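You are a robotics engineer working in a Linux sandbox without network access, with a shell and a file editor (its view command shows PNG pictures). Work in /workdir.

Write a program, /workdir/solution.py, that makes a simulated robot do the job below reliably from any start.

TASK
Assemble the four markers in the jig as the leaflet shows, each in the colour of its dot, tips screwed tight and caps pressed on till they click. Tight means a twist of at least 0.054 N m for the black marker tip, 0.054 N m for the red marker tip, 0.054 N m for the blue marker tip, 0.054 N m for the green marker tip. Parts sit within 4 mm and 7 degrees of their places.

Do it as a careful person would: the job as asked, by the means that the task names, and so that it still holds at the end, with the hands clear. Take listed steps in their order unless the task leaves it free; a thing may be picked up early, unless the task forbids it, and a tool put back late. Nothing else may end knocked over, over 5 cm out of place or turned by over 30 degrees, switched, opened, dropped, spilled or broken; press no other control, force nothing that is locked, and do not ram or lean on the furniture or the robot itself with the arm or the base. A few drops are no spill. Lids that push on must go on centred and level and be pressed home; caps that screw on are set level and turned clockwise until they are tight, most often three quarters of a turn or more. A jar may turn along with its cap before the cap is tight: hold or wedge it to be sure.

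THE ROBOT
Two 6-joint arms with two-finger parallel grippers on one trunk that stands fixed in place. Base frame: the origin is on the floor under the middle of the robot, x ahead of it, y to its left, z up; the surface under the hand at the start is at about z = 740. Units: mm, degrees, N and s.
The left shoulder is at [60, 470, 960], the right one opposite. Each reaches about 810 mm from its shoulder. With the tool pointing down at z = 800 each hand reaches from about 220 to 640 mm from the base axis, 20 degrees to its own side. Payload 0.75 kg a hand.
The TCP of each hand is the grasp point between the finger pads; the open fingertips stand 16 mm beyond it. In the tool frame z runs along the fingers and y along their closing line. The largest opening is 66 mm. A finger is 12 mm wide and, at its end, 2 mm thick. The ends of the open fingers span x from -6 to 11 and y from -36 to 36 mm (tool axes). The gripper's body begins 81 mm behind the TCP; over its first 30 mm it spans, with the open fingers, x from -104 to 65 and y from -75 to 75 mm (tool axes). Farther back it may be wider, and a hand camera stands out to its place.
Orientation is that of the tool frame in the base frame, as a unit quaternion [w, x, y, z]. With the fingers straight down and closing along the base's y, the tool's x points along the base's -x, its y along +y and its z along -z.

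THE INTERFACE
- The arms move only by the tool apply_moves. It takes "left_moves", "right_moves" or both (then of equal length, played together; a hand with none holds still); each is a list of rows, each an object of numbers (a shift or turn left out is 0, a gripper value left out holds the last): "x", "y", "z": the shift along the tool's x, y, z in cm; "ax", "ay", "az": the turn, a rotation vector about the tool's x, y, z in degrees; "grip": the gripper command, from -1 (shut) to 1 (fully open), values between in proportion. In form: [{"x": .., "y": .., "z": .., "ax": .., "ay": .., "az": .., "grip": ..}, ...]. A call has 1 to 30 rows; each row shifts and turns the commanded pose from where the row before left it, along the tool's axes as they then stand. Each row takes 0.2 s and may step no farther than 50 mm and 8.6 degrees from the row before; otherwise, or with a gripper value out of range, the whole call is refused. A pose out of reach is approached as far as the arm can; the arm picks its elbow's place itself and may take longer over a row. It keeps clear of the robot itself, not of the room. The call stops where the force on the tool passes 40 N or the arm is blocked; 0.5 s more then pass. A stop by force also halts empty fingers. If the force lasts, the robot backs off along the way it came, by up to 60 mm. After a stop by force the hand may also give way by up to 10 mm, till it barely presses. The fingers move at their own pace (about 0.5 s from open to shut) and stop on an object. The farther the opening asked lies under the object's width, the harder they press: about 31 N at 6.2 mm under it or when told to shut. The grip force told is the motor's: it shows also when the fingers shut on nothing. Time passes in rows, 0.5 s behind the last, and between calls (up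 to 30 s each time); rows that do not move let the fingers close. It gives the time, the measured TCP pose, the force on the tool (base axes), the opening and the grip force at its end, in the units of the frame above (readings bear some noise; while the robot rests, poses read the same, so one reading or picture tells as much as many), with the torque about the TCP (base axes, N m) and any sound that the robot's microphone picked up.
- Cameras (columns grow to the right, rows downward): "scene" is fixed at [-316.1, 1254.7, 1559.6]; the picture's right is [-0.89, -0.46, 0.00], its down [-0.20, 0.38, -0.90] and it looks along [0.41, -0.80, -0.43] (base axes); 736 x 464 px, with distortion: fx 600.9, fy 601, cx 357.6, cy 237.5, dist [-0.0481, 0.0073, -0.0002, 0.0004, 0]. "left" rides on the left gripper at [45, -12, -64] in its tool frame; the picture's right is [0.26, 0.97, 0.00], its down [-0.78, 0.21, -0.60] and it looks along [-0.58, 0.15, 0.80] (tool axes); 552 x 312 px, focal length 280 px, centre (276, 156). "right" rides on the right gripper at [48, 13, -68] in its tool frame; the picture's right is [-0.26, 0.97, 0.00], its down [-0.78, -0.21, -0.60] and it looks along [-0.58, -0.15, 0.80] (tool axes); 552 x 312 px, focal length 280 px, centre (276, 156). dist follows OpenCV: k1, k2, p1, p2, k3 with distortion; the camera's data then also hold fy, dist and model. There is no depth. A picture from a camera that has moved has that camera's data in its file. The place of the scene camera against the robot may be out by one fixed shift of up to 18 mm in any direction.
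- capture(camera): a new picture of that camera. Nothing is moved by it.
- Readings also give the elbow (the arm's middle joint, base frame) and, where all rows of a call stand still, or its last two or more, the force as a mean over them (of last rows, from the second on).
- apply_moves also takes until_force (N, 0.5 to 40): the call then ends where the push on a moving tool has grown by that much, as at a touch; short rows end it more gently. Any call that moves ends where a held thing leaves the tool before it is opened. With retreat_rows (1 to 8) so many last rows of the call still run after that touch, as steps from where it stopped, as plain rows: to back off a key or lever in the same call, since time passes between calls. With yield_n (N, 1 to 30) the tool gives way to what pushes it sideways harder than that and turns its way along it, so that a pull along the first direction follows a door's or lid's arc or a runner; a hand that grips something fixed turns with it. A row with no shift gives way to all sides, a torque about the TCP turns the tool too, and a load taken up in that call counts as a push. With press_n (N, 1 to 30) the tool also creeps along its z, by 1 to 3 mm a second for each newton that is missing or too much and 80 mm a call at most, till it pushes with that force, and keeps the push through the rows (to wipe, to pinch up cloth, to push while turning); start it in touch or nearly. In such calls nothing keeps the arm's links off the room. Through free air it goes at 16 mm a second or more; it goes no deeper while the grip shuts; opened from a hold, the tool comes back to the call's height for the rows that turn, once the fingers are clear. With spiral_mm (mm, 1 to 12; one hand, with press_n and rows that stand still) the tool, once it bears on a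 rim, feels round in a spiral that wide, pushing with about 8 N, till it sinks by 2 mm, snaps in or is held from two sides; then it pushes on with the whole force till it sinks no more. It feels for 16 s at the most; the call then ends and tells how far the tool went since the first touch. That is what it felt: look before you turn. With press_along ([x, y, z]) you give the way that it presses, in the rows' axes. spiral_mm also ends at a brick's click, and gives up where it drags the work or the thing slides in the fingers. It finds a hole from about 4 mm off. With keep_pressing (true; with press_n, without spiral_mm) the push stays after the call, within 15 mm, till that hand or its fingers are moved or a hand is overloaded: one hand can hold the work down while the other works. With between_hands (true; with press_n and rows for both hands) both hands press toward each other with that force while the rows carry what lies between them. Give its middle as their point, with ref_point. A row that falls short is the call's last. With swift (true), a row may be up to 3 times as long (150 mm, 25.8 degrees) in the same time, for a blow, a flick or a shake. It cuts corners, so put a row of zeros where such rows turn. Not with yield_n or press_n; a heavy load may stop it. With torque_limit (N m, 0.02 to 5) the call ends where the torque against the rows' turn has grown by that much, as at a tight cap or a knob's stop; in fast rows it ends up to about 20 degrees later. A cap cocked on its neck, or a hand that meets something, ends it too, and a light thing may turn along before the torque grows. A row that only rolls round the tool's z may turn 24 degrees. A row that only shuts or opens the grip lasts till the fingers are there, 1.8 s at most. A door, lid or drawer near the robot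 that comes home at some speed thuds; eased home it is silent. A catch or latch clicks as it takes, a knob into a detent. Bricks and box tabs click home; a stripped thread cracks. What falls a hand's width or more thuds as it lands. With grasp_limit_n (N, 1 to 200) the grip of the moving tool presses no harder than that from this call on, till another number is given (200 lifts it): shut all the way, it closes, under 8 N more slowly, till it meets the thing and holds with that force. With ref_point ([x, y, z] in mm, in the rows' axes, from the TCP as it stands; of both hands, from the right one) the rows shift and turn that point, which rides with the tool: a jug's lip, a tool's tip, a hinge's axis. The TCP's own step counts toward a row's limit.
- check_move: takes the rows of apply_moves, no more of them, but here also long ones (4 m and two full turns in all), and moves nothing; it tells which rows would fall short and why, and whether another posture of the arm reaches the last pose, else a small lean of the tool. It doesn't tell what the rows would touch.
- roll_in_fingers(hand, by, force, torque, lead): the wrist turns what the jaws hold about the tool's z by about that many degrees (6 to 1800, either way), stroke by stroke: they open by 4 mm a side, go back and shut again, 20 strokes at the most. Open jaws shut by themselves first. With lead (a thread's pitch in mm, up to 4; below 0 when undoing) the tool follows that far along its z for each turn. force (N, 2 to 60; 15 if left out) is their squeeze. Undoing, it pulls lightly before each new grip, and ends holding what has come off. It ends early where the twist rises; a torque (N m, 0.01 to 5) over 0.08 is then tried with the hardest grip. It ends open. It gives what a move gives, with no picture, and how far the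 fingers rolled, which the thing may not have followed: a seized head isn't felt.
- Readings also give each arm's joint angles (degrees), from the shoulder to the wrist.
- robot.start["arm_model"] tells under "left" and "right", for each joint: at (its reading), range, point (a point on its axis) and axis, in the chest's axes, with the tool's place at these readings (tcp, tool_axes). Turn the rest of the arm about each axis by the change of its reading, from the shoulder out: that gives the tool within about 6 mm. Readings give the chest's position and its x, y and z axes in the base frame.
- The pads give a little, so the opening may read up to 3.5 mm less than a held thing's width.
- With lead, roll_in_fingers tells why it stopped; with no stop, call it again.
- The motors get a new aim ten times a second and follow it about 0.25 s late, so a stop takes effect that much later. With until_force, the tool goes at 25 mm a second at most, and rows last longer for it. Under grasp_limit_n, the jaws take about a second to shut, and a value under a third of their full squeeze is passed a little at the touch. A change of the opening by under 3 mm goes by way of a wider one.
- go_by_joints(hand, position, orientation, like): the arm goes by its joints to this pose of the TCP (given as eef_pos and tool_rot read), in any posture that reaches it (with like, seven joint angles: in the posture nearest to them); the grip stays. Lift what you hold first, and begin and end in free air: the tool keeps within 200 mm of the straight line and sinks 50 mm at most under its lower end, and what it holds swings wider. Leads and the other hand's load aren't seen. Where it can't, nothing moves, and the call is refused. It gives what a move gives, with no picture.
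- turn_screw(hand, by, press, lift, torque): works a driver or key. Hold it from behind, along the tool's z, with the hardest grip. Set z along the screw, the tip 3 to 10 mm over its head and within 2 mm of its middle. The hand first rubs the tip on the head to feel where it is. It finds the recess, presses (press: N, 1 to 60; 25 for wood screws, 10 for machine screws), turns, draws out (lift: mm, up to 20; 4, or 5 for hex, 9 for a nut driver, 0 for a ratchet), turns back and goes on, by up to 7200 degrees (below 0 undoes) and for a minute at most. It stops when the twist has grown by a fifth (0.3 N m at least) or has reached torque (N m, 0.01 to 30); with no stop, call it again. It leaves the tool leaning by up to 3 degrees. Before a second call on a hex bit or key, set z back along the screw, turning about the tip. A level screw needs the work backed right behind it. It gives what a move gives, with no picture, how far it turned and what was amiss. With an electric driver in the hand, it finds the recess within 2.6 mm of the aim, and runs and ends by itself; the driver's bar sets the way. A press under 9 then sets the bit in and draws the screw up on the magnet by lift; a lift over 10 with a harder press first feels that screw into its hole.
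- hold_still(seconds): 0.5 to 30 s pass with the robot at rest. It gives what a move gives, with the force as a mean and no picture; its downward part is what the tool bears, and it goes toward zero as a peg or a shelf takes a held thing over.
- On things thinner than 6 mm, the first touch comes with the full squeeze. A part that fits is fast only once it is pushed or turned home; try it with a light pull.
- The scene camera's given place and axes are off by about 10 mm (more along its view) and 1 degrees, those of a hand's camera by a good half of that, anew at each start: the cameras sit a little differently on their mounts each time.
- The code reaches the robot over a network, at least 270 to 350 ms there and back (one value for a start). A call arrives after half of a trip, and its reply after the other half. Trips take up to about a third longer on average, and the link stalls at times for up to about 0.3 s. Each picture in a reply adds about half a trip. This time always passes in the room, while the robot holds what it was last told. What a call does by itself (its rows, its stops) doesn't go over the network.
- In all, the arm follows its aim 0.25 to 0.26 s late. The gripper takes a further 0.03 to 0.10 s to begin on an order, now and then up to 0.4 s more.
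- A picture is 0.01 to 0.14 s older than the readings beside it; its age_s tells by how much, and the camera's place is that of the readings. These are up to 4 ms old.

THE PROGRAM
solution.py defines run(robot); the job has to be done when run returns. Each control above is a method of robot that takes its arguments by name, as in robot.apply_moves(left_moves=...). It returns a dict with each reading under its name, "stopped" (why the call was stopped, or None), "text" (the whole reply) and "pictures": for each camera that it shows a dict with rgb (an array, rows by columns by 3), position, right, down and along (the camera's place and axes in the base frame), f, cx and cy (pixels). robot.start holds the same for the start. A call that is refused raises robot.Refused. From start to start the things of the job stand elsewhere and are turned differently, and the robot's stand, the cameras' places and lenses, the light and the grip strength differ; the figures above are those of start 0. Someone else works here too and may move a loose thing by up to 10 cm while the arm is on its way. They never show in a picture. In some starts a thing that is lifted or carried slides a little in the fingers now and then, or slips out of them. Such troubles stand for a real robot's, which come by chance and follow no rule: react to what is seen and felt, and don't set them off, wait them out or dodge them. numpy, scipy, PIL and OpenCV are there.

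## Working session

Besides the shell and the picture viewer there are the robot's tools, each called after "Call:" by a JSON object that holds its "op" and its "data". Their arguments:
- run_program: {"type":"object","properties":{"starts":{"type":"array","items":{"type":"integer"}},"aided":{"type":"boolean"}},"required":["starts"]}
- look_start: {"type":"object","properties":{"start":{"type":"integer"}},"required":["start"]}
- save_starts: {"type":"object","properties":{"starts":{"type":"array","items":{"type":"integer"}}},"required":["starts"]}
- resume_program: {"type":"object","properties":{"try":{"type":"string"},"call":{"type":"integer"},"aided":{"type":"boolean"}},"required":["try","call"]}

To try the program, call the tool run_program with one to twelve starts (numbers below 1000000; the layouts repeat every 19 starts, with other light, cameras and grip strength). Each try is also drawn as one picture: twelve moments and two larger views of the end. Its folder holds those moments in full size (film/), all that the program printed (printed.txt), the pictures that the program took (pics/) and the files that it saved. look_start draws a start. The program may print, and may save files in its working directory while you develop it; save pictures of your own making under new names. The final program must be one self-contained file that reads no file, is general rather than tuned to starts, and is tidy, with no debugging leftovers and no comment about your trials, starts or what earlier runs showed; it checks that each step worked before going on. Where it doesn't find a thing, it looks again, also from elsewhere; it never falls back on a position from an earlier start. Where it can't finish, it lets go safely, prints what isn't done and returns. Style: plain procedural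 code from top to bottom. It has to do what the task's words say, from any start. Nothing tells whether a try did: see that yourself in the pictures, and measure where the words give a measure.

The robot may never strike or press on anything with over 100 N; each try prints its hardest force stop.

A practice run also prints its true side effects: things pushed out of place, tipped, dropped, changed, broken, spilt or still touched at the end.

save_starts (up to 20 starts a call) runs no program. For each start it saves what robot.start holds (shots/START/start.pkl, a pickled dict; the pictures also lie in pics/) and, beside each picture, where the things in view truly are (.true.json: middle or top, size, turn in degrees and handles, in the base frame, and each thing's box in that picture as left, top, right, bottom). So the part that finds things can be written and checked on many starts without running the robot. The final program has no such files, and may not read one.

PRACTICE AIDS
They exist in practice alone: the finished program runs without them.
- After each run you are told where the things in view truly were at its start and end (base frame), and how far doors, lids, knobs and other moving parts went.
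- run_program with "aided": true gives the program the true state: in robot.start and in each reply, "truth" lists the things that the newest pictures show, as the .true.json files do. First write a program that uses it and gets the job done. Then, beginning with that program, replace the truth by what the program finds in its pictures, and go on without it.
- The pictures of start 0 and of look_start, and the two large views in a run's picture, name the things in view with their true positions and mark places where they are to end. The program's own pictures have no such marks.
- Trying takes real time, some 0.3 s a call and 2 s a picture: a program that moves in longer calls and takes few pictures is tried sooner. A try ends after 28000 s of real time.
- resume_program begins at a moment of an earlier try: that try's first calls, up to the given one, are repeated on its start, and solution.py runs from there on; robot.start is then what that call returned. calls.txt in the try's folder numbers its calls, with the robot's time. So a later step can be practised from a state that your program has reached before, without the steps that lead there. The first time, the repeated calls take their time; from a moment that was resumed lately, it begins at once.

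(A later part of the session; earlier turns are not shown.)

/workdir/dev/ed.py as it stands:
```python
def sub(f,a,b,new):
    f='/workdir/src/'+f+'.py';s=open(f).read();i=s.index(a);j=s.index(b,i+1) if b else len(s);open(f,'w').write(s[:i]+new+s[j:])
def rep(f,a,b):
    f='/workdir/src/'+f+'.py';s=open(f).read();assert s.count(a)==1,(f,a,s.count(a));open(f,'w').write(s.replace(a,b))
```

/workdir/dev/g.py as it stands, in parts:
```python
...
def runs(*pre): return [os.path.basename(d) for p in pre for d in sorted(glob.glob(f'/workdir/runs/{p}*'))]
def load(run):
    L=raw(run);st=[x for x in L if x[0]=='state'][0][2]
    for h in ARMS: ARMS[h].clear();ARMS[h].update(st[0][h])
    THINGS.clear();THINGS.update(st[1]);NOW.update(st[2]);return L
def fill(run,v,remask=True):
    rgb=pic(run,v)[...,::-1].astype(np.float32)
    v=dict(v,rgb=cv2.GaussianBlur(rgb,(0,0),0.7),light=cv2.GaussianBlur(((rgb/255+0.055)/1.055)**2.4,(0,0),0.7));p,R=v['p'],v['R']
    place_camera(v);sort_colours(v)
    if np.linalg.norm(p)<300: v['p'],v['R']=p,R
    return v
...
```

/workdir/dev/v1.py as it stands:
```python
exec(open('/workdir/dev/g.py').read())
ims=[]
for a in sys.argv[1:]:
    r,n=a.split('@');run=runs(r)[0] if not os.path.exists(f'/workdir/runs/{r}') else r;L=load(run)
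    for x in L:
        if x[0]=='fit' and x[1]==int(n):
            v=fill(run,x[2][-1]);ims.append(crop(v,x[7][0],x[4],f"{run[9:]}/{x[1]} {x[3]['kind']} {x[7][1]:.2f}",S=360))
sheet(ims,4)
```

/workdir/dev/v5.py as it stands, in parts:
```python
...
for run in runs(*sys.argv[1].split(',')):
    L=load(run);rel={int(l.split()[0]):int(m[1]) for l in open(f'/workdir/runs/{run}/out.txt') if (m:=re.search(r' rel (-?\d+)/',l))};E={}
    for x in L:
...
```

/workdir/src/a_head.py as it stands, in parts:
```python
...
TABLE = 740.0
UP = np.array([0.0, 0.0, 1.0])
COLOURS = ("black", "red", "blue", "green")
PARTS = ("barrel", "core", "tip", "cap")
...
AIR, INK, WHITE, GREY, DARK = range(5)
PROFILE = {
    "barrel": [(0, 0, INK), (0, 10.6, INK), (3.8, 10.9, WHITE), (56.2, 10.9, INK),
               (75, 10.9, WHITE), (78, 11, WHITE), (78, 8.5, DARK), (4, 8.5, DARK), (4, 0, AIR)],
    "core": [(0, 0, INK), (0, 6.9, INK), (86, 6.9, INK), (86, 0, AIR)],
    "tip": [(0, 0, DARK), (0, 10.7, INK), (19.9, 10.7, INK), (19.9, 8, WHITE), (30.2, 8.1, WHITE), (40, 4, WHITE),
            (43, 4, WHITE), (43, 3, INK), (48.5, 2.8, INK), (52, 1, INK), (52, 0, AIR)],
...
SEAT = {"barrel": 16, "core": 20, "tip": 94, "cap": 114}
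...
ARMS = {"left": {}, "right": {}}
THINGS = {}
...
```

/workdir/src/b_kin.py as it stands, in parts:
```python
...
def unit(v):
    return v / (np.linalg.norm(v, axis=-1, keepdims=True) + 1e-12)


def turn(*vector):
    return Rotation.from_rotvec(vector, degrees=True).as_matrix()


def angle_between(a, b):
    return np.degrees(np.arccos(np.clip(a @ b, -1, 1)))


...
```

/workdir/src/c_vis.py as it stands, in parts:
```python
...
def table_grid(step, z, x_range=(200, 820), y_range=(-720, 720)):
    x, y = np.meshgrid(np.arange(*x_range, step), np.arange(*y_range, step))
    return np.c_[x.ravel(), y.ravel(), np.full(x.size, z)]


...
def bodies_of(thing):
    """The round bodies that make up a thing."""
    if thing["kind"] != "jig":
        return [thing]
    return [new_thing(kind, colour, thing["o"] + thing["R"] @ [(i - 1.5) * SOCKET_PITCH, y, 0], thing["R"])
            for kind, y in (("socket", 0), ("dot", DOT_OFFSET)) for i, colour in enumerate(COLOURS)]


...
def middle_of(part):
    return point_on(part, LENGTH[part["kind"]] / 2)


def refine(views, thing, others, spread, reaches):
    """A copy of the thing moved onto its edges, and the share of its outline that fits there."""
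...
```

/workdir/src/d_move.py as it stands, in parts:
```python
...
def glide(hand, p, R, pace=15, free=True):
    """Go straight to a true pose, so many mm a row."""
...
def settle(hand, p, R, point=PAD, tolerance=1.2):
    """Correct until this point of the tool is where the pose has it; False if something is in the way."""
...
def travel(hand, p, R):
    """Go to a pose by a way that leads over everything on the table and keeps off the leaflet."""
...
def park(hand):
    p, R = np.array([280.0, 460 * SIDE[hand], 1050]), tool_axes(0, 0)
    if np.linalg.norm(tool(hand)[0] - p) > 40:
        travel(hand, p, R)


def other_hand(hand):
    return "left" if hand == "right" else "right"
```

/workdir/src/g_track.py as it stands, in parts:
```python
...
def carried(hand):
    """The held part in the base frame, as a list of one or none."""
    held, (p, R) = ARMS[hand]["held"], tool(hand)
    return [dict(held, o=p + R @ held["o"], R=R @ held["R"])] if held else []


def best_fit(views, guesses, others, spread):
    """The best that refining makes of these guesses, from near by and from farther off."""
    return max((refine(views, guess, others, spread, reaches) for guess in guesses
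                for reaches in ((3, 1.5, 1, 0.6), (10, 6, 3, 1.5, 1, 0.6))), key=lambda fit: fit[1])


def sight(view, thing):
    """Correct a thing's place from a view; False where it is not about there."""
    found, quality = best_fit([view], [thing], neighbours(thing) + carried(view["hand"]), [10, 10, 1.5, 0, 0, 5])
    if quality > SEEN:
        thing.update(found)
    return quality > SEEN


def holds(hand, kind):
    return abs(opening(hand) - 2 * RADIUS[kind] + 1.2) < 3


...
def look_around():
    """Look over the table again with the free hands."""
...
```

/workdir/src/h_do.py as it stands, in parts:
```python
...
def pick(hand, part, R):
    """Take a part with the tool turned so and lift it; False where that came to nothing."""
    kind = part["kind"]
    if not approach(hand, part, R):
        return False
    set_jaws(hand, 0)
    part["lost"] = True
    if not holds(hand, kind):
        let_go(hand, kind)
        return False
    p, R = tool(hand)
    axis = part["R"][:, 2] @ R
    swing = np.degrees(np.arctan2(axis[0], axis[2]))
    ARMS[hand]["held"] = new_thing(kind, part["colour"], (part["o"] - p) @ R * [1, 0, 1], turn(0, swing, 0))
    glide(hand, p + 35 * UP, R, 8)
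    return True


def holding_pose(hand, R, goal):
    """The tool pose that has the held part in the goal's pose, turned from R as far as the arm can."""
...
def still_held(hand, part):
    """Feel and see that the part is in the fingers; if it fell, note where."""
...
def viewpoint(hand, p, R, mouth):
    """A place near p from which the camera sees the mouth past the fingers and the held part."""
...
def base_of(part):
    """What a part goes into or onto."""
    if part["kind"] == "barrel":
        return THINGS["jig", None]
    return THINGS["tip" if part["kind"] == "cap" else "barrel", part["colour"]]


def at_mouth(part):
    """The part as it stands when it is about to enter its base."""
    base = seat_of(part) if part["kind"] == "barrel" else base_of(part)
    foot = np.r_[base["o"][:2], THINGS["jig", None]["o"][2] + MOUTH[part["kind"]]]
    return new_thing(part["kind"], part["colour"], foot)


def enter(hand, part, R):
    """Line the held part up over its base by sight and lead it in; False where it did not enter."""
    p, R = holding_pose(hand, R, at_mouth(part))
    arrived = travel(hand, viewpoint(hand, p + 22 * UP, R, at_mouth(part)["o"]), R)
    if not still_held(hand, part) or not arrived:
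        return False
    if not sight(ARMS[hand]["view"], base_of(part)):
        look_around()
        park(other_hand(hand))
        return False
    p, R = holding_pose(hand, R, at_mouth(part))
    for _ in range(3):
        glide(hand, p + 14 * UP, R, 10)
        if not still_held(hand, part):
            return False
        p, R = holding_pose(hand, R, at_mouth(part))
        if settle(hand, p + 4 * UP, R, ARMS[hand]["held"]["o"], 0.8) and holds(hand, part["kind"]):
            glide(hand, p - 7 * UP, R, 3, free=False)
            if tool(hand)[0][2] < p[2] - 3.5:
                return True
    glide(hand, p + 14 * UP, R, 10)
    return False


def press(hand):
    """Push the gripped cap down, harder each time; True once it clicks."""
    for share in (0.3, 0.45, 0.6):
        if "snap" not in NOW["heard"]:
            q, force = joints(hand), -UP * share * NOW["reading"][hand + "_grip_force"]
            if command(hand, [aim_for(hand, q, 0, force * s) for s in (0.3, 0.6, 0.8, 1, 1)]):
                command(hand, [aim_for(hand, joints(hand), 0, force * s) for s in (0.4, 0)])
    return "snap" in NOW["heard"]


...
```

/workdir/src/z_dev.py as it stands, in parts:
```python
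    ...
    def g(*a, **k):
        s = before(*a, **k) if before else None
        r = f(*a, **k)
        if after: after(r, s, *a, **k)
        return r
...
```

```bash
cd /workdir && awk '$1>=120 && $1<=225' runs/024_start45/out.txt | grep -v "settle True" | cut -c1-170 | head -70; python3 - <<'E'
exec(open('/workdir/dev/g.py').read())
for run in runs('024'):
    L=load(run);print(run[9:],ARMS['left']['calibration'].round(1),ARMS['right']['calibration'].round(1))
E
```

```text
 120  238.7   touch [0.8 0.1 1.1] F [0.0 0.4 0.3]
 123  242.5   sight black-barrel True q0.81 [423.1 152.1 757.2] d [1.2 1.2 0.5] T [423, 145] z756 y-91 t0 
 123  242.5 ADVANCE blue-core
 123  242.5  plan_move blue-core -> (left <h-15 t15> <h-45 t15> blue-core)
 126  248.6   sight blue-core True q0.81 [618.8 437.1 745.7] d [-5.4 1.4 -0.3] T [623, 426] z746 y-92 t0 
 129  252.9   sight blue-core False q0.48 [618.8 437.1 745.7] d [0.0 0.0 0.0] T [623, 426] z746 y-92 t0 
 130  255.8  pick left blue-core <h-15 t15> -> False
 130  255.8 ADVANCE blue-core
 137  271.9  inspect blue-core [618.8 437.1 745.7] -> True mid [621.5 435.3 784.2] axis [0.0 0.0 1.0] False T [623, 426] z746 y-92 t0
 137  271.9  find_again blue-core -> True
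 137  271.9 ADVANCE blue-core
 137  271.9  plan_move blue-core -> (left <h-15 t15> <h-45 t15> blue-core)
 140  279.5   sight blue-core True q0.93 [622.1 436.7 741.2] d [0.6 1.4 0.1] T [623, 426] z746 y-92 t0 
 143  283.8   sight blue-core True q0.78 [621.5 436.5 741.2] d [-0.6 -0.2 0.0] T [623, 426] z746 y-92 t0 
 146  289.6  pick left blue-core <h-15 t15> -> True
 146  289.6  insert left blue-core <h-45 t15>
 148  295.4   held blue-core True q0.83 [18.2 -0.1 78.8] d [-0.7 -0.1 -0.8] dpitch 1.0 mid [384.0 7.3 901.2] T [382, -1] z856 y-122 t1
 148  295.4   sight blue-barrel True q0.77 [433.3 3.6 757.0] d [0.2 -2.2 0.1] T [431, -4] z756 y-93 t0 
 150  298.6   held blue-core True q0.92 [18.8 0.8 79.6] d [0.7 1.0 0.8] dpitch 0.4 mid [433.5 6.9 892.5] T [431, -3] z847 y-126 t2
 155  307.8   touch [-0.8 1.0 -1.5] F [1.0 -1.6 -1.0]
 155  307.8  enter left blue-core <h-45 t15> -> True
 156  312.1   touch [-0.6 0.3 0.6] F [4.5 -4.9 0.9]
 159  316.0   sight blue-core True q0.73 [433.1 3.6 760.7] d [-0.2 0.0 -0.0] T [430, -4] z760 y-129 t0 
 159  316.0 ADVANCE green-core
 159  316.0  plan_move green-core -> (left <h-0 t30> <h-60 t30> green-core)
 162  322.2   sight green-core True q1.00 [614.0 331.4 745.2] d [-6.9 0.1 -0.8] T [619, 322] z746 y-92 t0 
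 165  326.5   sight green-core True q0.75 [617.3 331.4 745.2] d [3.3 -0.0 0.0] T [619, 322] z746 y-92 t0 
 168  332.3  pick left green-core <h-0 t30> -> True
 168  332.3  insert left green-core <h-60 t30>
 170  337.8   held green-core True q0.88 [40.3 0.6 76.9] d [2.2 0.6 2.8] dpitch -0.3 mid [369.1 -37.0 898.0] T [366, -46] z854 y-152 t0
 170  337.8   sight green-barrel True q0.70 [438.0 -70.6 756.9] d [0.5 -2.1 0.1] T [436, -79] z756 y44 t0 
 172  341.4   held green-core True q0.82 [37.6 1.0 78.5] d [-2.7 0.4 1.6] dpitch 2.5 mid [438.0 -71.1 892.2] T [434, -80] z849 y-152 t0
 174  345.9   touch [-0.3 0.1 -0.5] F [-7.1 9.1 -3.0]
 174  345.9  enter left green-core <h-60 t30> -> True
 175  350.1   touch [-0.9 0.1 -0.7] F [-5.9 5.7 -2.4]
 178  354.0   sight green-core True q0.77 [437.6 -69.8 760.6] d [-0.4 0.8 -0.0] T [435, -79] z760 y-153 t0 
 178  354.0 ADVANCE red-core
 178  354.0  plan_move red-core -> (left <h-15 t10> <h-45 t10> red-core)
 181  360.2   sight red-core True q0.88 [615.2 280.3 745.5] d [-4.0 1.4 -0.5] T [617, 270] z746 y-92 t0 
 184  364.8   sight red-core True q0.61 [614.6 280.2 744.9] d [-0.6 -0.2 -0.6] T [617, 270] z746 y-92 t0 
 188  372.3  pick left red-core <h-15 t10> -> True
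 188  372.3  insert left red-core <h-45 t10>
 190  377.0   held red-core True q0.80 [14.4 0.5 83.9] d [-1.7 0.5 0.3] dpitch 1.5 mid [392.0 69.1 898.0] T [390, 61] z851 y-122 t0
 190  377.0   sight red-barrel True q0.79 [429.4 77.8 756.6] d [-0.8 -1.6 -0.0] T [427, 71] z756 y6 t0 
 192  379.8   held red-core True q0.96 [14.1 0.8 84.8] d [-0.3 0.3 0.9] dpitch -0.3 mid [429.4 77.8 890.2] T [427, 69] z845 y-122 t2
 195  385.9   touch [0.0 0.1 1.5] F [2.0 -0.9 0.0]
 195  385.9  enter left red-core <h-45 t10> -> True
 196  390.4   touch [-0.7 1.6 0.6] F [-1.5 0.5 0.0]
 199  394.0   sight red-core True q0.78 [428.7 79.0 760.7] d [-0.7 1.1 0.0] T [426, 72] z760 y-120 t0 
 199  394.0 ADVANCE black-core
 199  394.0  plan_move black-core -> (left <h-0 t5> <h-30 t5> black-core)
 202  399.9   sight black-core True q0.76 [618.8 383.7 745.6] d [-3.7 0.3 -0.4] T [621, 374] z746 y-92 t0 
 205  404.2   sight black-core True q0.62 [618.2 383.6 744.3] d [-0.6 -0.1 -1.2] T [621, 374] z746 y-92 t0 
 209  411.6  pick left black-core <h-0 t5> -> True
 209  411.6  insert left black-core <h-30 t5>
 211  416.5   held black-core True q0.92 [7.2 -0.3 86.0] d [-1.1 -0.3 1.4] dpitch 0.6 mid [396.2 134.4 898.9] T [394, 127] z853 y-122 t1
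 211  416.5   sight black-barrel True q0.87 [425.0 152.2 757.1] d [0.9 -1.8 -0.1] T [423, 145] z756 y-91 t0 
 213  419.4   held black-core True q0.91 [6.4 -0.3 85.9] d [-0.8 0.0 -0.1] dpitch 0.7 mid [425.5 152.6 892.4] T [423, 145] z847 y-122 t1
 215  424.0   touch [-0.6 0.0 0.3] F [-3.6 2.3 -1.5]
 215  424.0  enter left black-core <h-30 t5> -> True
 216  428.4   touch [0.6 -1.1 0.7] F [4.8 -3.9 -0.1]
 219  432.1   sight black-core True q0.55 [424.9 152.6 760.7] d [-0.1 0.4 -0.0] T [422, 146] z760 y-126 t0 
 219  432.1 ADVANCE blue-tip
 219  432.1  plan_move blue-tip -> (right <h15 t15> <h45 t15> blue-tip)
 223  442.2   sight blue-tip True q0.90 [352.5 -302.8 740.1] d [0.7 -0.2 0.1] T [347, -308] z740 y86 t0 
38 [11.8 -4.9 -6.5  0.5  0.  -0.3 -1.  -0.3  0.3  3.2  1.5  2.1 -0.2  0.2  2.5] [ 1.2 -8.2  2.4  0.6  0.1  0.2 -0.4  0.3 -0.   1.5  1.5  0.7  0.2 -0.2  2.7]
39 [-2.3 -1.1  0.9 -0.   0.3 -0.2 -0.7 -0.2 -0.1  0.3 -1.7  1.1 -0.2  0.1 -0.1] [-3.6  7.6  0.2 -0.3  0.4 -0.4 -1.  -0.1  0.4  1.3  0.1 -3.6  0.2 -0.1  1.9]
40 [ 5.  -1.4 -4.4 -0.1 -0.6 -0.4  1.   0.2 -0.1 -3.2 -0.7  2.9  0.1  2.1  2.1] [ 1.2  0.1 -1.8 -0.4  0.2  0.2 -0.2 -0.1  0.2  0.7 -1.2  0.7 -0.1 -2.1  0. ]
42 [-6.1  7.   8.1 -0.3 -0.4 -0.3  0.7 -0.1  0.1 -1.6  0.6  0.8  0.3 -0.7  1.5] [-0.5  0.3 -0.5 -0.4 -0.1  0.6  1.4  0.1  0.1 -4.2 -0.8 -2.3 -0.3  0.7  0.4]
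43 [-1.3 -2.   4.5 -0.1 -0.1 -0.2 -0.7  0.5 -0.3  1.9 -2.1 -2.  -0.  -0.   1.8] [ 0.5  1.6 -9.5 -0.2 -0.2 -0.5  0.4  0.6 -0.5 -1.1 -1.8  0.2  0.   0.   1.6]
44 [ 7.5 -0.7 -7.7  0.3 -0.3 -0.1  0.2 -0.3 -0.1  0.2  0.2 -2.   0.   1.3 -1. ] [-1.7  3.7 -2.1  0.2  0.2  0.1  0.   0.1 -0.1  0.9 -1.7  1.6 -0.  -1.3  0.5]
45 [-5.1  4.  -1.6 -0.2  0.3  0.2 -2.3  1.3 -0.6  8.9 -0.2 -4.4 -0.2 -2.5  0.3] [ 6.9 -3.  -8.1 -0.2  0.  -0.4  0.6 -0.1 -0.3 -0.5 -0.8 -1.   0.2  2.5 -0.5]
46 [ 7.1 -0.1 -4.6 -0.8 -0.4  0.2 -0.7  0.5 -0.2  0.5 -1.8 -1.9 -0.1 -0.4  2.6] [ 4.8 -1.3 -4.1 -0.8  0.1  0.4 -0.1  0.2 -0.1 -1.5  1.1 -0.3  0.1  0.4  1.1]
47 [-8.1  6.   6.3 -0.2  0.4  0.1 -0.2  0.2 -0.5 -0.3  0.6  0.8  0.1 -1.2 -0.3] [-1.8 -4.8 -2.  -0.  -0.1 -0.6  1.2  0.3 -0.1 -4.6  0.9  1.7 -0.1  1.2  0.5]
51 [-1.9  1.3 -2.5 -0.1  0.2  0.   0.4 -0.2 -0.1 -0.8 -0.8 -2.1  0.   0.7 -1.1] [-1.2  6.1 -9.   0.3 -0.2  0.3 -0.3  0.1 -0.1  1.5 -1.8 -1.  -0.  -0.7  0.7]
52 [-1.   2.6 -1.5 -0.2  0.2 -0.2 -0.  -0.2 -0.  -0.8 -0.7  1.2 -0.2  1.7 -2.5] [-12.9  -3.3   2.6  -0.3   0.1   0.1  -1.2  -0.4   0.3   3.4   0.2   1.5   0.2  -1.7   1. ]
55 [  4.1  -2.5 -11.2  -0.2   0.5   0.    0.9  -0.2  -0.1  -2.7   1.3  -3.6  -0.    2.   -0.6] [ 3.4  3.  -3.7  0.4 -0.6 -0.3 -1.2 -0.1  0.2  4.  -0.3 -3.2  0.  -2.   0.3]
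```

```bash
cd /workdir && python3 - <<'E'
exec(open('/workdir/dev/g.py').read())
L=load('024_start51')
for x in L:
    if x[0] in('apply_moves','capture') and 47<=x[1]<=58:
        print(x[0],x[1],[t for t in x[2].get('truth',[]) if t['name']=='black band barrel'])
print([t for x in L if x[0]=='capture' and x[1]==47 for t in x[2]['truth'] if 'jig' in t['name']])
E
cat > dev/v6.py <<'E'
exec(open('/workdir/dev/g.py').read())
import re
# error of the believed foot-to-mouth offset at each look over a mouth, in (outward, sideways) axes
A=[]
for run in runs(*sys.argv[1].split(',')):
    L=load(run);T={};rows={}
    touch={int(l.split()[0]):np.array(re.search(r'touch \[(.*?)\]',l)[1].split(),float) for l in open(f'/workdir/runs/{run}/out.txt') if ' touch ' in l}
    for x in L:
        if x[0]=='capture':
            for th in x[2].get('truth',[]):
                n=th['name'].split();T[n[-1],n[0] if len(n)>2 else None]=dict(th,n=x[1])
        if x[0]=='view': THINGS.clear();THINGS.update(x[3])
        if x[0]=='fit' and np.linalg.norm(x[2][-1]['p'])<300:
            h=x[7][0];k=h['kind'],h['colour'];p,R=x[2][-1]['tool'];c=dict(h,o=p+R@h['o'],R=R@h['R']);m=at_mouth(THINGS[k])['o']
            if np.linalg.norm((c['o']-m)[:2])>8 or T[k]['n']!=x[1]: continue
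            j=T['jig',None];tm=np.array(j['centre'])+turn(0,0,j['yaw'])@[(COLOURS.index(k[1])-1.5)*75,0,0]
            e=(middle_of(c)-T[k]['centre'])-(m-tm);out=-unit(R[:,0]*[1,1,0]);side=np.cross(UP,out)
            nt=min([n for n in touch if n>x[1]],default=None)
            if nt: rows.setdefault((k,x[2][-1]['hand'],round(angle_between(-R[:,2],UP)/15)*15),[]).append([-e@out,-e@side,touch[nt]@out,touch[nt]@side,touch[nt][2]>3.5])
    for k,r in rows.items():
        r=np.array(r);A.append((k[0][0],*r.mean(0)[:2]))
        if k[0][0]==sys.argv[2]: print(run[9:],*k[0],*k[1:],len(r),'true-believed',r.mean(0)[:2].round(1),'touch',r.mean(0)[2:4].round(1),'miss',int(r[:,4].sum()))
for k in PARTS:
    a=np.array([x[1:] for x in A if x[0]==k]);print(k,a.mean(0),a.std(0))
E
python3 dev/v6.py 024 barrel
```

```text
capture 47 [{'name': 'black band barrel', 'centre': [382.0, 22.0, 845.0], 'size': [22.0, 22.0, 78.0], 'yaw': -149.0, 'tilt': 0, 'foot_top_z': [806.0, 884.0]}]
apply_moves 48 [{'name': 'black band barrel', 'centre': [450.0, 22.0, 832.0], 'size': [22.0, 22.0, 78.0], 'yaw': -149.0, 'tilt': 0, 'foot_top_z': [793.0, 871.0]}]
capture 49 [{'name': 'black band barrel', 'centre': [450.0, 22.0, 832.0], 'size': [22.0, 22.0, 78.0], 'yaw': -149.0, 'tilt': 0, 'foot_top_z': [793.0, 871.0]}]
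apply_moves 50 [{'name': 'black band barrel', 'centre': [452.0, 21.0, 823.0], 'size': [22.0, 22.0, 78.0], 'yaw': -149.0, 'tilt': 0, 'foot_top_z': [784.0, 862.0]}]
apply_moves 51 [{'name': 'black band barrel', 'centre': [453.0, 22.0, 823.0], 'size': [22.0, 22.0, 78.0], 'yaw': -149.0, 'tilt': 0, 'foot_top_z': [784.0, 862.0]}]
apply_moves 52 [{'name': 'black band barrel', 'centre': [454.0, 21.0, 821.0], 'size': [22.0, 22.0, 78.0], 'yaw': -149.0, 'tilt': 1, 'foot_top_z': [782.0, 860.0]}]
apply_moves 53 [{'name': 'black band barrel', 'centre': [452.0, 23.0, 835.0], 'size': [22.0, 22.0, 78.0], 'yaw': -149.0, 'tilt': 0, 'foot_top_z': [796.0, 874.0]}]
capture 54 [{'name': 'black band barrel', 'centre': [452.0, 23.0, 835.0], 'size': [22.0, 22.0, 78.0], 'yaw': -149.0, 'tilt': 0, 'foot_top_z': [796.0, 874.0]}]
apply_moves 55 [{'name': 'black band barrel', 'centre': [454.0, 23.0, 822.0], 'size': [22.0, 22.0, 78.0], 'yaw': -149.0, 'tilt': 0, 'foot_top_z': [783.0, 861.0]}]
apply_moves 56 [{'name': 'black band barrel', 'centre': [452.0, 23.0, 822.0], 'size': [22.0, 22.0, 78.0], 'yaw': -149.0, 'tilt': 1, 'foot_top_z': [783.0, 861.0]}]
apply_moves 57 [{'name': 'black band barrel', 'centre': [453.0, 22.0, 820.0], 'size': [22.0, 22.0, 78.0], 'yaw': -149.0, 'tilt': 1, 'foot_top_z': [780.0, 859.0]}]
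apply_moves 58 [{'name': 'black band barrel', 'centre': [452.0, 23.0, 833.0], 'size': [22.0, 22.0, 78.0], 'yaw': -149.0, 'tilt': 1, 'foot_top_z': [793.0, 872.0]}]
[{'name': 'marker jig', 'centre': [450.0, -90.0, 761.0], 'size': [300.0, 90.0, 42.0], 'yaw': -90.0, 'tilt': 0, 'foot_top_z': [740.0, 782.0]}]
38 barrel black left 15 6 true-believed [0.7 0.3] touch [ 1.6 -0.8] miss 6
38 barrel black left 30 1 true-believed [ 1.1 -0.1] touch [-0.1  0. ] miss 0
38 barrel red right 15 2 true-believed [0.3 0.4] touch [1.6 0.1] miss 1
38 barrel blue right 0 1 true-believed [0.1 0.3] touch [-0.5 -0.8] miss 0
38 barrel green right 0 3 true-believed [-0.2  0.5] touch [1.7 0. ] miss 2
39 barrel blue left 15 1 true-believed [0.4 0.8] touch [ 1.3 -0.6] miss 0
39 barrel green left 30 3 true-believed [0.7 0.4] touch [ 1.  -0.3] miss 2
39 barrel red left 0 3 true-believed [1.1 0.3] touch [ 1.7 -0.2] miss 3
39 barrel red left 15 2 true-believed [1.  0.2] touch [ 1.3 -0.1] miss 1
39 barrel black left 0 3 true-believed [0.5 0.4] touch [1.7 0.3] miss 2Traceback (most recent call last):
  File "/workdir/dev/v6.py", line 15, in <module>
    if np.linalg.norm((c['o']-m)[:2])>8 or T[k]['n']!=x[1]: continue
                                           ~^^^
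KeyError: ('cap', 'green')
```

```bash
cd /workdir && sed -i "s/or T\[k\]\['n'\]!=x\[1\]/or k not in T or T[k]['n']!=x[1]/" dev/v6.py && python3 dev/v6.py 024,021 barrel | tail -n +11 | sed 's/barrel //; s/true-believed//; s/  */ /g'
```

```text
40 green left 15 4 [-0.1 0.5] touch [ 1.4 -0.3] miss 3
40 blue left 15 7 [-0. -0.3] touch [ 2.5 -0.2] miss 7
40 blue left 30 6 [0.8 0.1] touch [ 2.1 -0.1] miss 6
40 blue left 0 1 [ 0.5 -0.7] touch [ 0.6 -0.2] miss 0
40 red left 30 8 [1.1 0.1] touch [ 2.3 -0.5] miss 7
40 black left 15 6 [ 1.5 -0.4] touch [ 2.7 -0.6] miss 6
40 black left 30 6 [2. 0.2] touch [ 3.8 -0.1] miss 6
40 black left 0 6 [ 0.7 -0.7] touch [ 1.4 -0.2] miss 5
42 black left 30 2 [ 0.6 -0.4] touch [ 1.6 -1. ] miss 2
42 black left 45 1 [0.8 0.6] touch [-1.3 -1. ] miss 0
42 red left 15 3 [ 0.3 -0.1] touch [1.1 0. ] miss 2
42 blue left 0 3 [ 0.9 -0.2] touch [1.3 0.2] miss 3
42 blue left 15 1 [1. 0.1] touch [-0.8 -0.8] miss 0
42 green left 15 1 [1. 0.2] touch [-0.2 -0. ] miss 0
43 blue left 30 1 [-0. 0.2] touch [ 0.5 -0.1] miss 0
43 red left 15 1 [0.9 0. ] touch [0.1 0.1] miss 0
43 green right 0 1 [0.7 0.1] touch [-0.6 0.3] miss 0
43 black left 0 1 [-0.2 -0.4] touch [-0.9 -0.3] miss 0
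44 red left 15 8 [0.6 0.6] touch [ 1.4 -0.4] miss 8
44 red left 30 4 [1.2 0.6] touch [ 1.5 -0.8] miss 4
44 red right 15 3 [ 0.9 -0.1] touch [1.1 0. ] miss 2
44 blue left 30 6 [0.9 0.9] touch [ 1.6 -0.4] miss 6
44 blue left 45 6 [1.7 0.6] touch [ 2.3 -0.1] miss 6
44 blue right 0 1 [ 0.9 -0.2] touch [0.8 0. ] miss 0
44 black left 0 1 [0.7 0.9] touch [ 1. -0.7] miss 0
44 green right 30 3 [ 0.5 -0.6] touch [1.5 0.1] miss 2
45 blue left 15 1 [ 0.8 -1.2] touch [-0.9 0.9] miss 0
45 green left 30 2 [1.6 0.2] touch [0.4 0.5] miss 1
45 red left 0 1 [-0. -0.3] touch [-0.8 -0.4] miss 0
45 black left 30 1 [-0.4 -1.2] touch [ 1. -0.] miss 0
46 red left 15 1 [ 0.3 -0.5] touch [ 0.2 -0.1] miss 0
46 black left 15 1 [0.2 0.1] touch [0.5 0.2] miss 0
46 blue left 30 1 [0.3 0.5] touch [0.5 0.2] miss 0
46 green right 0 5 [ 0.4 -0.1] touch [ 1.4 -0.1] miss 4
47 blue left 15 1 [1. 0.7] touch [-0.4 0.1] miss 0
47 green right 15 1 [0.6 1. ] touch [-0.5 -0.4] miss 0
47 red left 15 2 [0.7 0.5] touch [1.3 0.1] miss 1
47 black left 0 1 [0.2 0.5] touch [0.2 0.1] miss 0
51 black left 30 12 [1.8 0.8] touch [ 2.5 -0.1] miss 12
51 black left 15 2 [0.9 0.9] touch [ 1. -0.3] miss 1
51 red left 30 9 [1.4 0.9] touch [ 1.5 -0.1] miss 9
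51 red left 45 3 [2.2 1.1] touch [3. 0.4] miss 3
51 red right 0 1 [1.2 0.1] touch [-0.9 -0.1] miss 0
51 blue right 30 3 [ 1.1 -0.5] touch [ 1.3 -0. ] miss 2
51 green right 0 1 [ 0.5 -0.1] touch [ 1.4 -0.1] miss 0
52 red left 15 1 [ 1.1 -0. ] touch [0.1 0.3] miss 0
52 black left 0 1 [0.9 0.2] touch [0.6 0.6] miss 0
52 blue right 15 2 [ 0.7 -0.4] touch [2.8 0.1] miss 2
52 blue right 30 7 [ 0.3 -0.3] touch [ 1.8 -0. ] miss 6
52 green right 0 2 [ 0.3 -0.6] touch [1.1 0. ] miss 1
55 blue left 15 1 [0.5 0.6] touch [-0.3 -0.5] miss 0
55 red left 0 1 [1.1 0.8] touch [-0.1 -0.1] miss 0
55 green left 30 1 [0.8 0.2] touch [ 0.9 -0.6] miss 0
55 black left 15 1 [0.7 0.7] touch [0.1 0.4] miss 0
10 green right 45 1 [ 0.2 -0.4] touch [-0.1 -0.4] miss 0
10 blue left 30 2 [0.4 0.6] touch [ 1.1 -0.4] miss 1
10 red left 30 1 [-1. 0.3] touch [0.5 0.1] miss 0
10 black left 15 1 [-1.4 0.2] touch [0.3 0.1] miss 0
23 black left 30 1 [-0. -0.2] touch [-0.1 -0.5] miss 0
23 red left 15 1 [-0.4 -0.4] touch [0.1 0. ] miss 0
23 blue left 0 1 [-0.2 0.2] touch [ 0.1 -0.5] miss 0
23 green left 0 1 [-0.8 0. ] touch [-0.2 -0.4] miss 0
28 blue left 15 1 [-0.3 -0.3] touch [-0.2 -0.1] miss 0
28 green left 30 1 [-0.2 -0.3] touch [0.5 0.2] miss 0
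28 red left 15 4 [ 0.4 -0.4] touch [0.7 0.2] miss 3
28 black left 0 1 [0. 0.] touch [-0.9 0.2] miss 0
3 blue left 15 2 [-0.5 -0.1] touch [ 0.6 -0.6] miss 1
3 red left 0 1 [1.1 0.3] touch [ 0.7 -0.8] miss 0
3 green left 30 1 [0.1 0.6] touch [ 0.2 -0.5] miss 0
3 black left 0 1 [0.8 0. ] touch [ 0.1 -0.1] miss 0
30 red left 30 2 [-1. -0.2] touch [ 0.7 -0.4] miss 0
30 black left 15 3 [1.4 0.9] touch [ 0.9 -0.8] miss 2
30 blue right 30 6 [ 0.2 -0.3] touch [0.6 0.1] miss 5
30 green right 0 1 [ 0.9 -0.1] touch [0. 0.] miss 0
31 red left 15 1 [-0.1 -0.5] touch [0.1 0.4] miss 0
31 black left 0 1 [0.4 0.3] touch [-0.6 -0.4] miss 0
31 blue left 30 2 [-0.6 -0.1] touch [-0.1 -0.3] miss 0
31 green right 0 1 [ 0.6 -0.4] touch [-0.5 -0.3] miss 0
[0.53 0.11] [0.65 0.48]
core [0.01 0.07] [0.97 0.58]
tip [-0.8 0.18] [0.79 0.7 ]
cap [ 0.22 -0.07] [0.64 0.52]
```

```bash
cd /workdir && cat > dev/v7.py <<'E'
exec(open('/workdir/dev/g.py').read())
# variants of the mouth's measurement: error of the believed foot-to-mouth offset (outward, sideways, up)
A={}
for run in runs(*sys.argv[1].split(',')):
    L=load(run);T={};done=set();base=None;heldfit=None
    for x in L:
        if x[0]=='capture':
            for th in x[2].get('truth',[]):
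                n=th['name'].split();T[n[-1],n[0] if len(n)>2 else None]=dict(th,n=x[1])
        if x[0]=='view': THINGS.clear();THINGS.update(x[3])
        if x[0]=='fit' and np.linalg.norm(x[2][-1]['p'])>300 and heldfit==x[1]: base=x
        if x[0]=='fit' and np.linalg.norm(x[2][-1]['p'])<300:
            heldfit=x[1];h=x[7][0];k=h['kind'],h['colour'];p,R=x[2][-1]['tool'];c=dict(h,o=p+R@h['o'],R=R@h['R']);m=at_mouth(THINGS[k])['o']
            if np.linalg.norm((c['o']-m)[:2])>8 or k not in T or T[k]['n']!=x[1] or k in done or not base: continue
            done.add(k);j=T['jig',None];i=COLOURS.index(k[1]);tm=np.array(j['centre'])+turn(0,0,j['yaw'])@[(i-1.5)*75,0,0]
            out=-unit(R[:,0]*[1,1,0]);side=np.cross(UP,out);eh=middle_of(c)-T[k]['centre']
            v=fill(run,base[2][-1]);g=dict(base[3]);g['o']=np.r_[g['o'][:2],TABLE+SEAT.get(g['kind'],0)];V={'as run':base[7][0]}
            for zs in (0,.3,1.5):
                V[f'z{zs}']=best_fit([v],[g],base[4],[10,10,zs,0,0,5])[0]
            if k[0]=='barrel':
                V={n:bodies_of(t)[i] for n,t in V.items()}
                for zs in (0,1.5): V[f'socket z{zs}']=refine([v],V['z0'],base[4],[5,5,zs,0,0,0],(2,1,.6))[0]
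            for n,t in V.items():
                e=t['o']-np.r_[tm[:2],TABLE+SEAT.get(t['kind'],0)]-eh;A.setdefault((k[0],n),[]).append([e@out,e@side,e[2],eh[2],angle_between(-R[:,2],UP)])
for k,a in A.items():
    a=np.array(a);print(k,len(a),a.mean(0)[:4],a.std(0)[:4],'slope',np.polyfit(a[:,4],a[:,0],1),np.polyfit(a[:,2],a[:,0],1))
E
python3 dev/v7.py 024
```

```text
('barrel', 'as run') 48 [ 0.57  0.15 -1.06  1.2 ] [0.47 0.58 0.48 0.54] slope [0.01 0.49] [-0.35  0.2 ]
('barrel', 'z0') 48 [ 0.62  0.14 -1.2   1.2 ] [0.46 0.56 0.54 0.54] slope [0.01 0.54] [-0.23  0.35]
('barrel', 'z0.3') 48 [ 0.61  0.14 -1.18  1.2 ] [0.45 0.56 0.52 0.54] slope [0.01 0.54] [-0.22  0.35]
('barrel', 'z1.5') 48 [ 0.57  0.15 -1.08  1.2 ] [0.47 0.57 0.48 0.54] slope [0.  0.5] [-0.34  0.2 ]
('barrel', 'socket z0') 48 [ 0.59  0.12 -1.2   1.2 ] [0.46 0.53 0.54 0.54] slope [0.01 0.49] [-0.23  0.32]
('barrel', 'socket z1.5') 48 [ 0.48  0.09 -0.94  1.2 ] [0.44 0.51 0.46 0.54] slope [0.01 0.39] [-0.24  0.25]
('core', 'as run') 48 [0.1  0.06 0.53 0.11] [1.   0.55 1.02 1.13] slope [0.01 0.03] [-0.55  0.4 ]
('core', 'z0') 48 [ 0.42  0.13 -0.11  0.11] [1.09 0.62 1.13 1.13] slope [0.03 0.14] [-0.58  0.36]
('core', 'z0.3') 48 [ 0.42  0.13 -0.11  0.11] [1.08 0.62 1.13 1.13] slope [0.02 0.14] [-0.58  0.36]
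('core', 'z1.5') 48 [ 0.38  0.12 -0.06  0.11] [1.05 0.61 1.1  1.13] slope [0.02 0.17] [-0.56  0.35]
('tip', 'as run') 48 [-0.68  0.13  0.4   0.45] [0.69 0.65 0.48 0.54] slope [-0.02 -0.45] [-0.45 -0.5 ]
('tip', 'z0') 48 [-0.37  0.02 -0.45  0.45] [0.67 0.6  0.54 0.54] slope [-0.   -0.33] [-0.54 -0.61]
('tip', 'z0.3') 48 [-0.37  0.02 -0.43  0.45] [0.67 0.6  0.54 0.54] slope [-0.   -0.33] [-0.54 -0.61]
('tip', 'z1.5') 48 [-0.51  0.07 -0.12  0.45] [0.68 0.62 0.52 0.54] slope [-0.01 -0.33] [-0.62 -0.58]
('cap', 'as run') 38 [ 0.18 -0.15  0.6   0.17] [0.64 0.51 0.62 0.72] slope [-0.03  0.61] [-0.6   0.54]
('cap', 'z0') 38 [ 0.6  -0.26 -0.17  0.17] [0.55 0.5  0.72 0.72] slope [-0.02  0.85] [-0.41  0.53]
('cap', 'z0.3') 38 [ 0.59 -0.26 -0.17  0.17] [0.55 0.5  0.72 0.72] slope [-0.02  0.84] [-0.41  0.53]
('cap', 'z1.5') 38 [ 0.52 -0.24 -0.01  0.17] [0.56 0.49 0.68 0.72] slope [-0.02  0.77] [-0.44  0.52]
```

```bash
cd /workdir && cat > dev/v8.py <<'E'
exec(open('/workdir/dev/g.py').read())
# held and base fits redone under several barrel profiles
D=[]
for run in runs(*sys.argv[1].split(',')):
    L=load(run);T={};done=set();base=None;heldfit=None
    for x in L:
        if x[0]=='capture':
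            for th in x[2].get('truth',[]):
                n=th['name'].split();T[n[-1],n[0] if len(n)>2 else None]=dict(th,n=x[1])
        if x[0]=='view': THINGS.clear();THINGS.update(x[3])
        if x[0]=='fit' and np.linalg.norm(x[2][-1]['p'])>300 and heldfit==x[1]: base=x
        if x[0]=='fit' and np.linalg.norm(x[2][-1]['p'])<300:
            heldfit=x[1];h=x[7][0];k=h['kind'],h['colour'];p,R=x[2][-1]['tool'];c=dict(h,o=p+R@h['o'],R=R@h['R']);m=at_mouth(THINGS[k])['o']
            if np.linalg.norm((c['o']-m)[:2])>8 or k not in T or T[k]['n']!=x[1] or k in done or not base: continue
            done.add(k);j=T['jig',None];i=COLOURS.index(k[1]);tm=np.array(j['centre'])+turn(0,0,j['yaw'])@[(i-1.5)*75,0,0]
            D.append((k,i,tm,T[k]['centre'],x,base,fill(run,x[2][-1]),fill(run,base[2][-1])))
def B(r0,r,rb,rt,ri,a=3.8,b=56.2,c=75): return [(0,0,INK),(0,r0,INK),(a,r,WHITE),(b,rb,INK),(c,rb,WHITE),(78,rt,WHITE),(78,ri,DARK),(4,ri,DARK),(4,0,AIR)]
for name,pb,rc in (('now',PROFILE['barrel'],6.9),('11',B(10.7,11,11,11,8.6,4,56,75),7),('11.1',B(10.9,11,11.1,11.1,8.6,4,56,75),7)):
    PROFILE['barrel']=pb;PROFILE['core']=[(0,0,INK),(0,rc,INK),(86,rc,INK),(86,0,AIR)];A={}
    for k,i,tm,tc,x,base,vh,vb in D:
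        if k[0]=='cap' and name!='now': continue
        h,q=best_fit([vh],[x[7][0]],[],x[5]);p,R=vh['tool'];c=dict(h,o=p+R@h['o'],R=R@h['R']);eh=middle_of(c)-tc;out=-unit(R[:,0]*[1,1,0]);side=np.cross(UP,out)
        g=dict(base[3]);g['o']=np.r_[g['o'][:2],TABLE+SEAT.get(g['kind'],0)];t,qb=best_fit([vb],[g],base[4],[10,10,1.5,0,0,5]);t=bodies_of(t)[i*(k[0]=='barrel')]
        e=t['o']-np.r_[tm[:2],TABLE+SEAT.get(t['kind'],0)]-eh;A.setdefault(k[0],[]).append([e@out,e@side,e[2],eh[2],q,qb])
    for k,a in A.items(): a=np.array(a);print(name,k,len(a),a.mean(0),a.std(0)[:4])
E
python3 dev/v8.py 024_start3,024_start4
```

```text
now barrel 36 [ 0.53  0.16 -1.03  1.21  0.9   0.93] [0.49 0.61 0.43 0.44]
now core 36 [ 0.45  0.11 -0.11  0.18  0.96  0.85] [1.08 0.59 1.07 1.11]
now tip 36 [-0.5   0.03 -0.09  0.42  0.94  0.95] [0.68 0.59 0.44 0.45]
now cap 29 [ 0.64 -0.22 -0.08  0.22  0.99  0.95] [0.53 0.48 0.64 0.67]
11 barrel 36 [ 0.1   0.13 -0.69  0.87  0.9   0.93] [0.5  0.62 0.38 0.4 ]
11 core 36 [ 0.11  0.12  0.25 -0.29  0.96  0.84] [1.08 0.6  1.11 1.16]
11 tip 36 [-0.32  0.02 -0.24  0.42  0.94  0.96] [0.66 0.56 0.42 0.45]
11.1 barrel 36 [-0.11  0.11 -0.47  0.65  0.9   0.93] [0.51 0.62 0.37 0.39]
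11.1 core 36 [ 0.19  0.14  0.1  -0.29  0.96  0.83] [1.1  0.62 1.12 1.16]
11.1 tip 36 [-0.17  0.01 -0.41  0.42  0.94  0.95] [0.66 0.57 0.41 0.45]
```

```bash
cd /workdir && python3 - <<'E'
exec(open('dev/ed.py').read())
sub('a_head','    "barrel": [(0, 0, INK)','    "tip": [(0, 0, DARK)','''    "barrel": [(0, 0, INK), (0, 10.8, INK), (4, 11, WHITE), (56, 11.1, INK), (75, 11.1, WHITE),
               (78, 11.05, WHITE), (78, 8.6, DARK), (4, 8.6, DARK), (4, 0, AIR)],
    "core": [(0, 0, INK), (0, 7, INK), (86, 7, INK), (86, 0, AIR)],
''')
sub('h_do','def enter(','def press(','''def next_aim(misses):
    """Where beside the seen mouth the true one most likely is, after these touches have missed it."""
    spots = table_grid(0.5, 0, (-4, 4.1), (-4, 4.1))
    near = [np.exp(-0.3 * ((spots - place)[:, :2] ** 2).sum(axis=1)) for place in (np.zeros(3), *misses)]
    return spots[np.argmax(near[0] * np.prod(1 - 0.85 * np.array(near[1:]), axis=0))]


def enter(hand, part, R, misses):
    """Line the held part up over its base by sight and lead it in; False where it did not enter."""
    p, R = holding_pose(hand, R, at_mouth(part))
    arrived = travel(hand, viewpoint(hand, p + 22 * UP, R, at_mouth(part)["o"]), R)
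    if not still_held(hand, part) or not arrived:
        return False
    if not sight(ARMS[hand]["view"], base_of(part)):
        look_around()
        park(other_hand(hand))
        return False
    p, R = holding_pose(hand, R, at_mouth(part))
    for _ in range(3):
        glide(hand, p + 14 * UP, R, 10)
        if not still_held(hand, part):
            return False
        p, R = holding_pose(hand, R, at_mouth(part))
        aim = p + next_aim(misses)
        if settle(hand, aim + 5 * UP, R, ARMS[hand]["held"]["o"], 0.8) and holds(hand, part["kind"]):
            glide(hand, aim - 9 * UP, R, 3, free=False)
            misses.append(carried(hand)[0]["o"] - at_mouth(part)["o"])
            if misses[-1][2] < -4.5:
                return True
    glide(hand, p + 14 * UP, R, 10)
    return False


''')
rep('h_do','''    kind = part["kind"]
    if not any(ARMS[hand]["held"] and enter(hand, part, R) for''','''    kind, misses = part["kind"], []
    if not any(ARMS[hand]["held"] and enter(hand, part, R, misses) for''')
E
rm -f dev/m.png; python3 dev/v1.py 024_start45@126 024_start45@129 024_start45@184 024_start45@205 024_start52@681 024_start45@219 024_start40@347 024_start42@127; grep -c "left the tool" runs/024*/out.txt; grep -h "  held" runs/024_*/out.txt | python3 -c "
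import sys,re,numpy as np
for l in sys.stdin:
    d=np.array(re.search(r' d \[(.*?)\]',l)[1].split(),float)
    if abs(d[2])>2.6 and d[0]*d[2]>-2: print(l.strip()[:150])"
```

```text
runs/024_start38/out.txt:0
runs/024_start39/out.txt:0
runs/024_start40/out.txt:0
runs/024_start42/out.txt:0
runs/024_start43/out.txt:0
runs/024_start44/out.txt:0
runs/024_start45/out.txt:0
runs/024_start46/out.txt:0
runs/024_start47/out.txt:0
runs/024_start51/out.txt:0
runs/024_start52/out.txt:0
runs/024_start55/out.txt:0
111  221.1   held black-barrel True q0.68 [43.3 0.2 67.3] d [3.1 0.2 3.2] dpitch -1.2 mid [343.8 122.7 838.1] T [344, 118] z797 y-91 t2
170  337.8   held green-core True q0.88 [40.3 0.6 76.9] d [2.2 0.6 2.8] dpitch -0.3 mid [369.1 -37.0 898.0] T [366, -46] z854 y-152 t0
675 1323.6   held black-cap True q0.86 [2.2 0.5 38.7] d [-0.3 0.5 -2.8] dpitch 2.2 mid [415.3 121.5 923.9] T [413, 114] z900 y-154 t0
```

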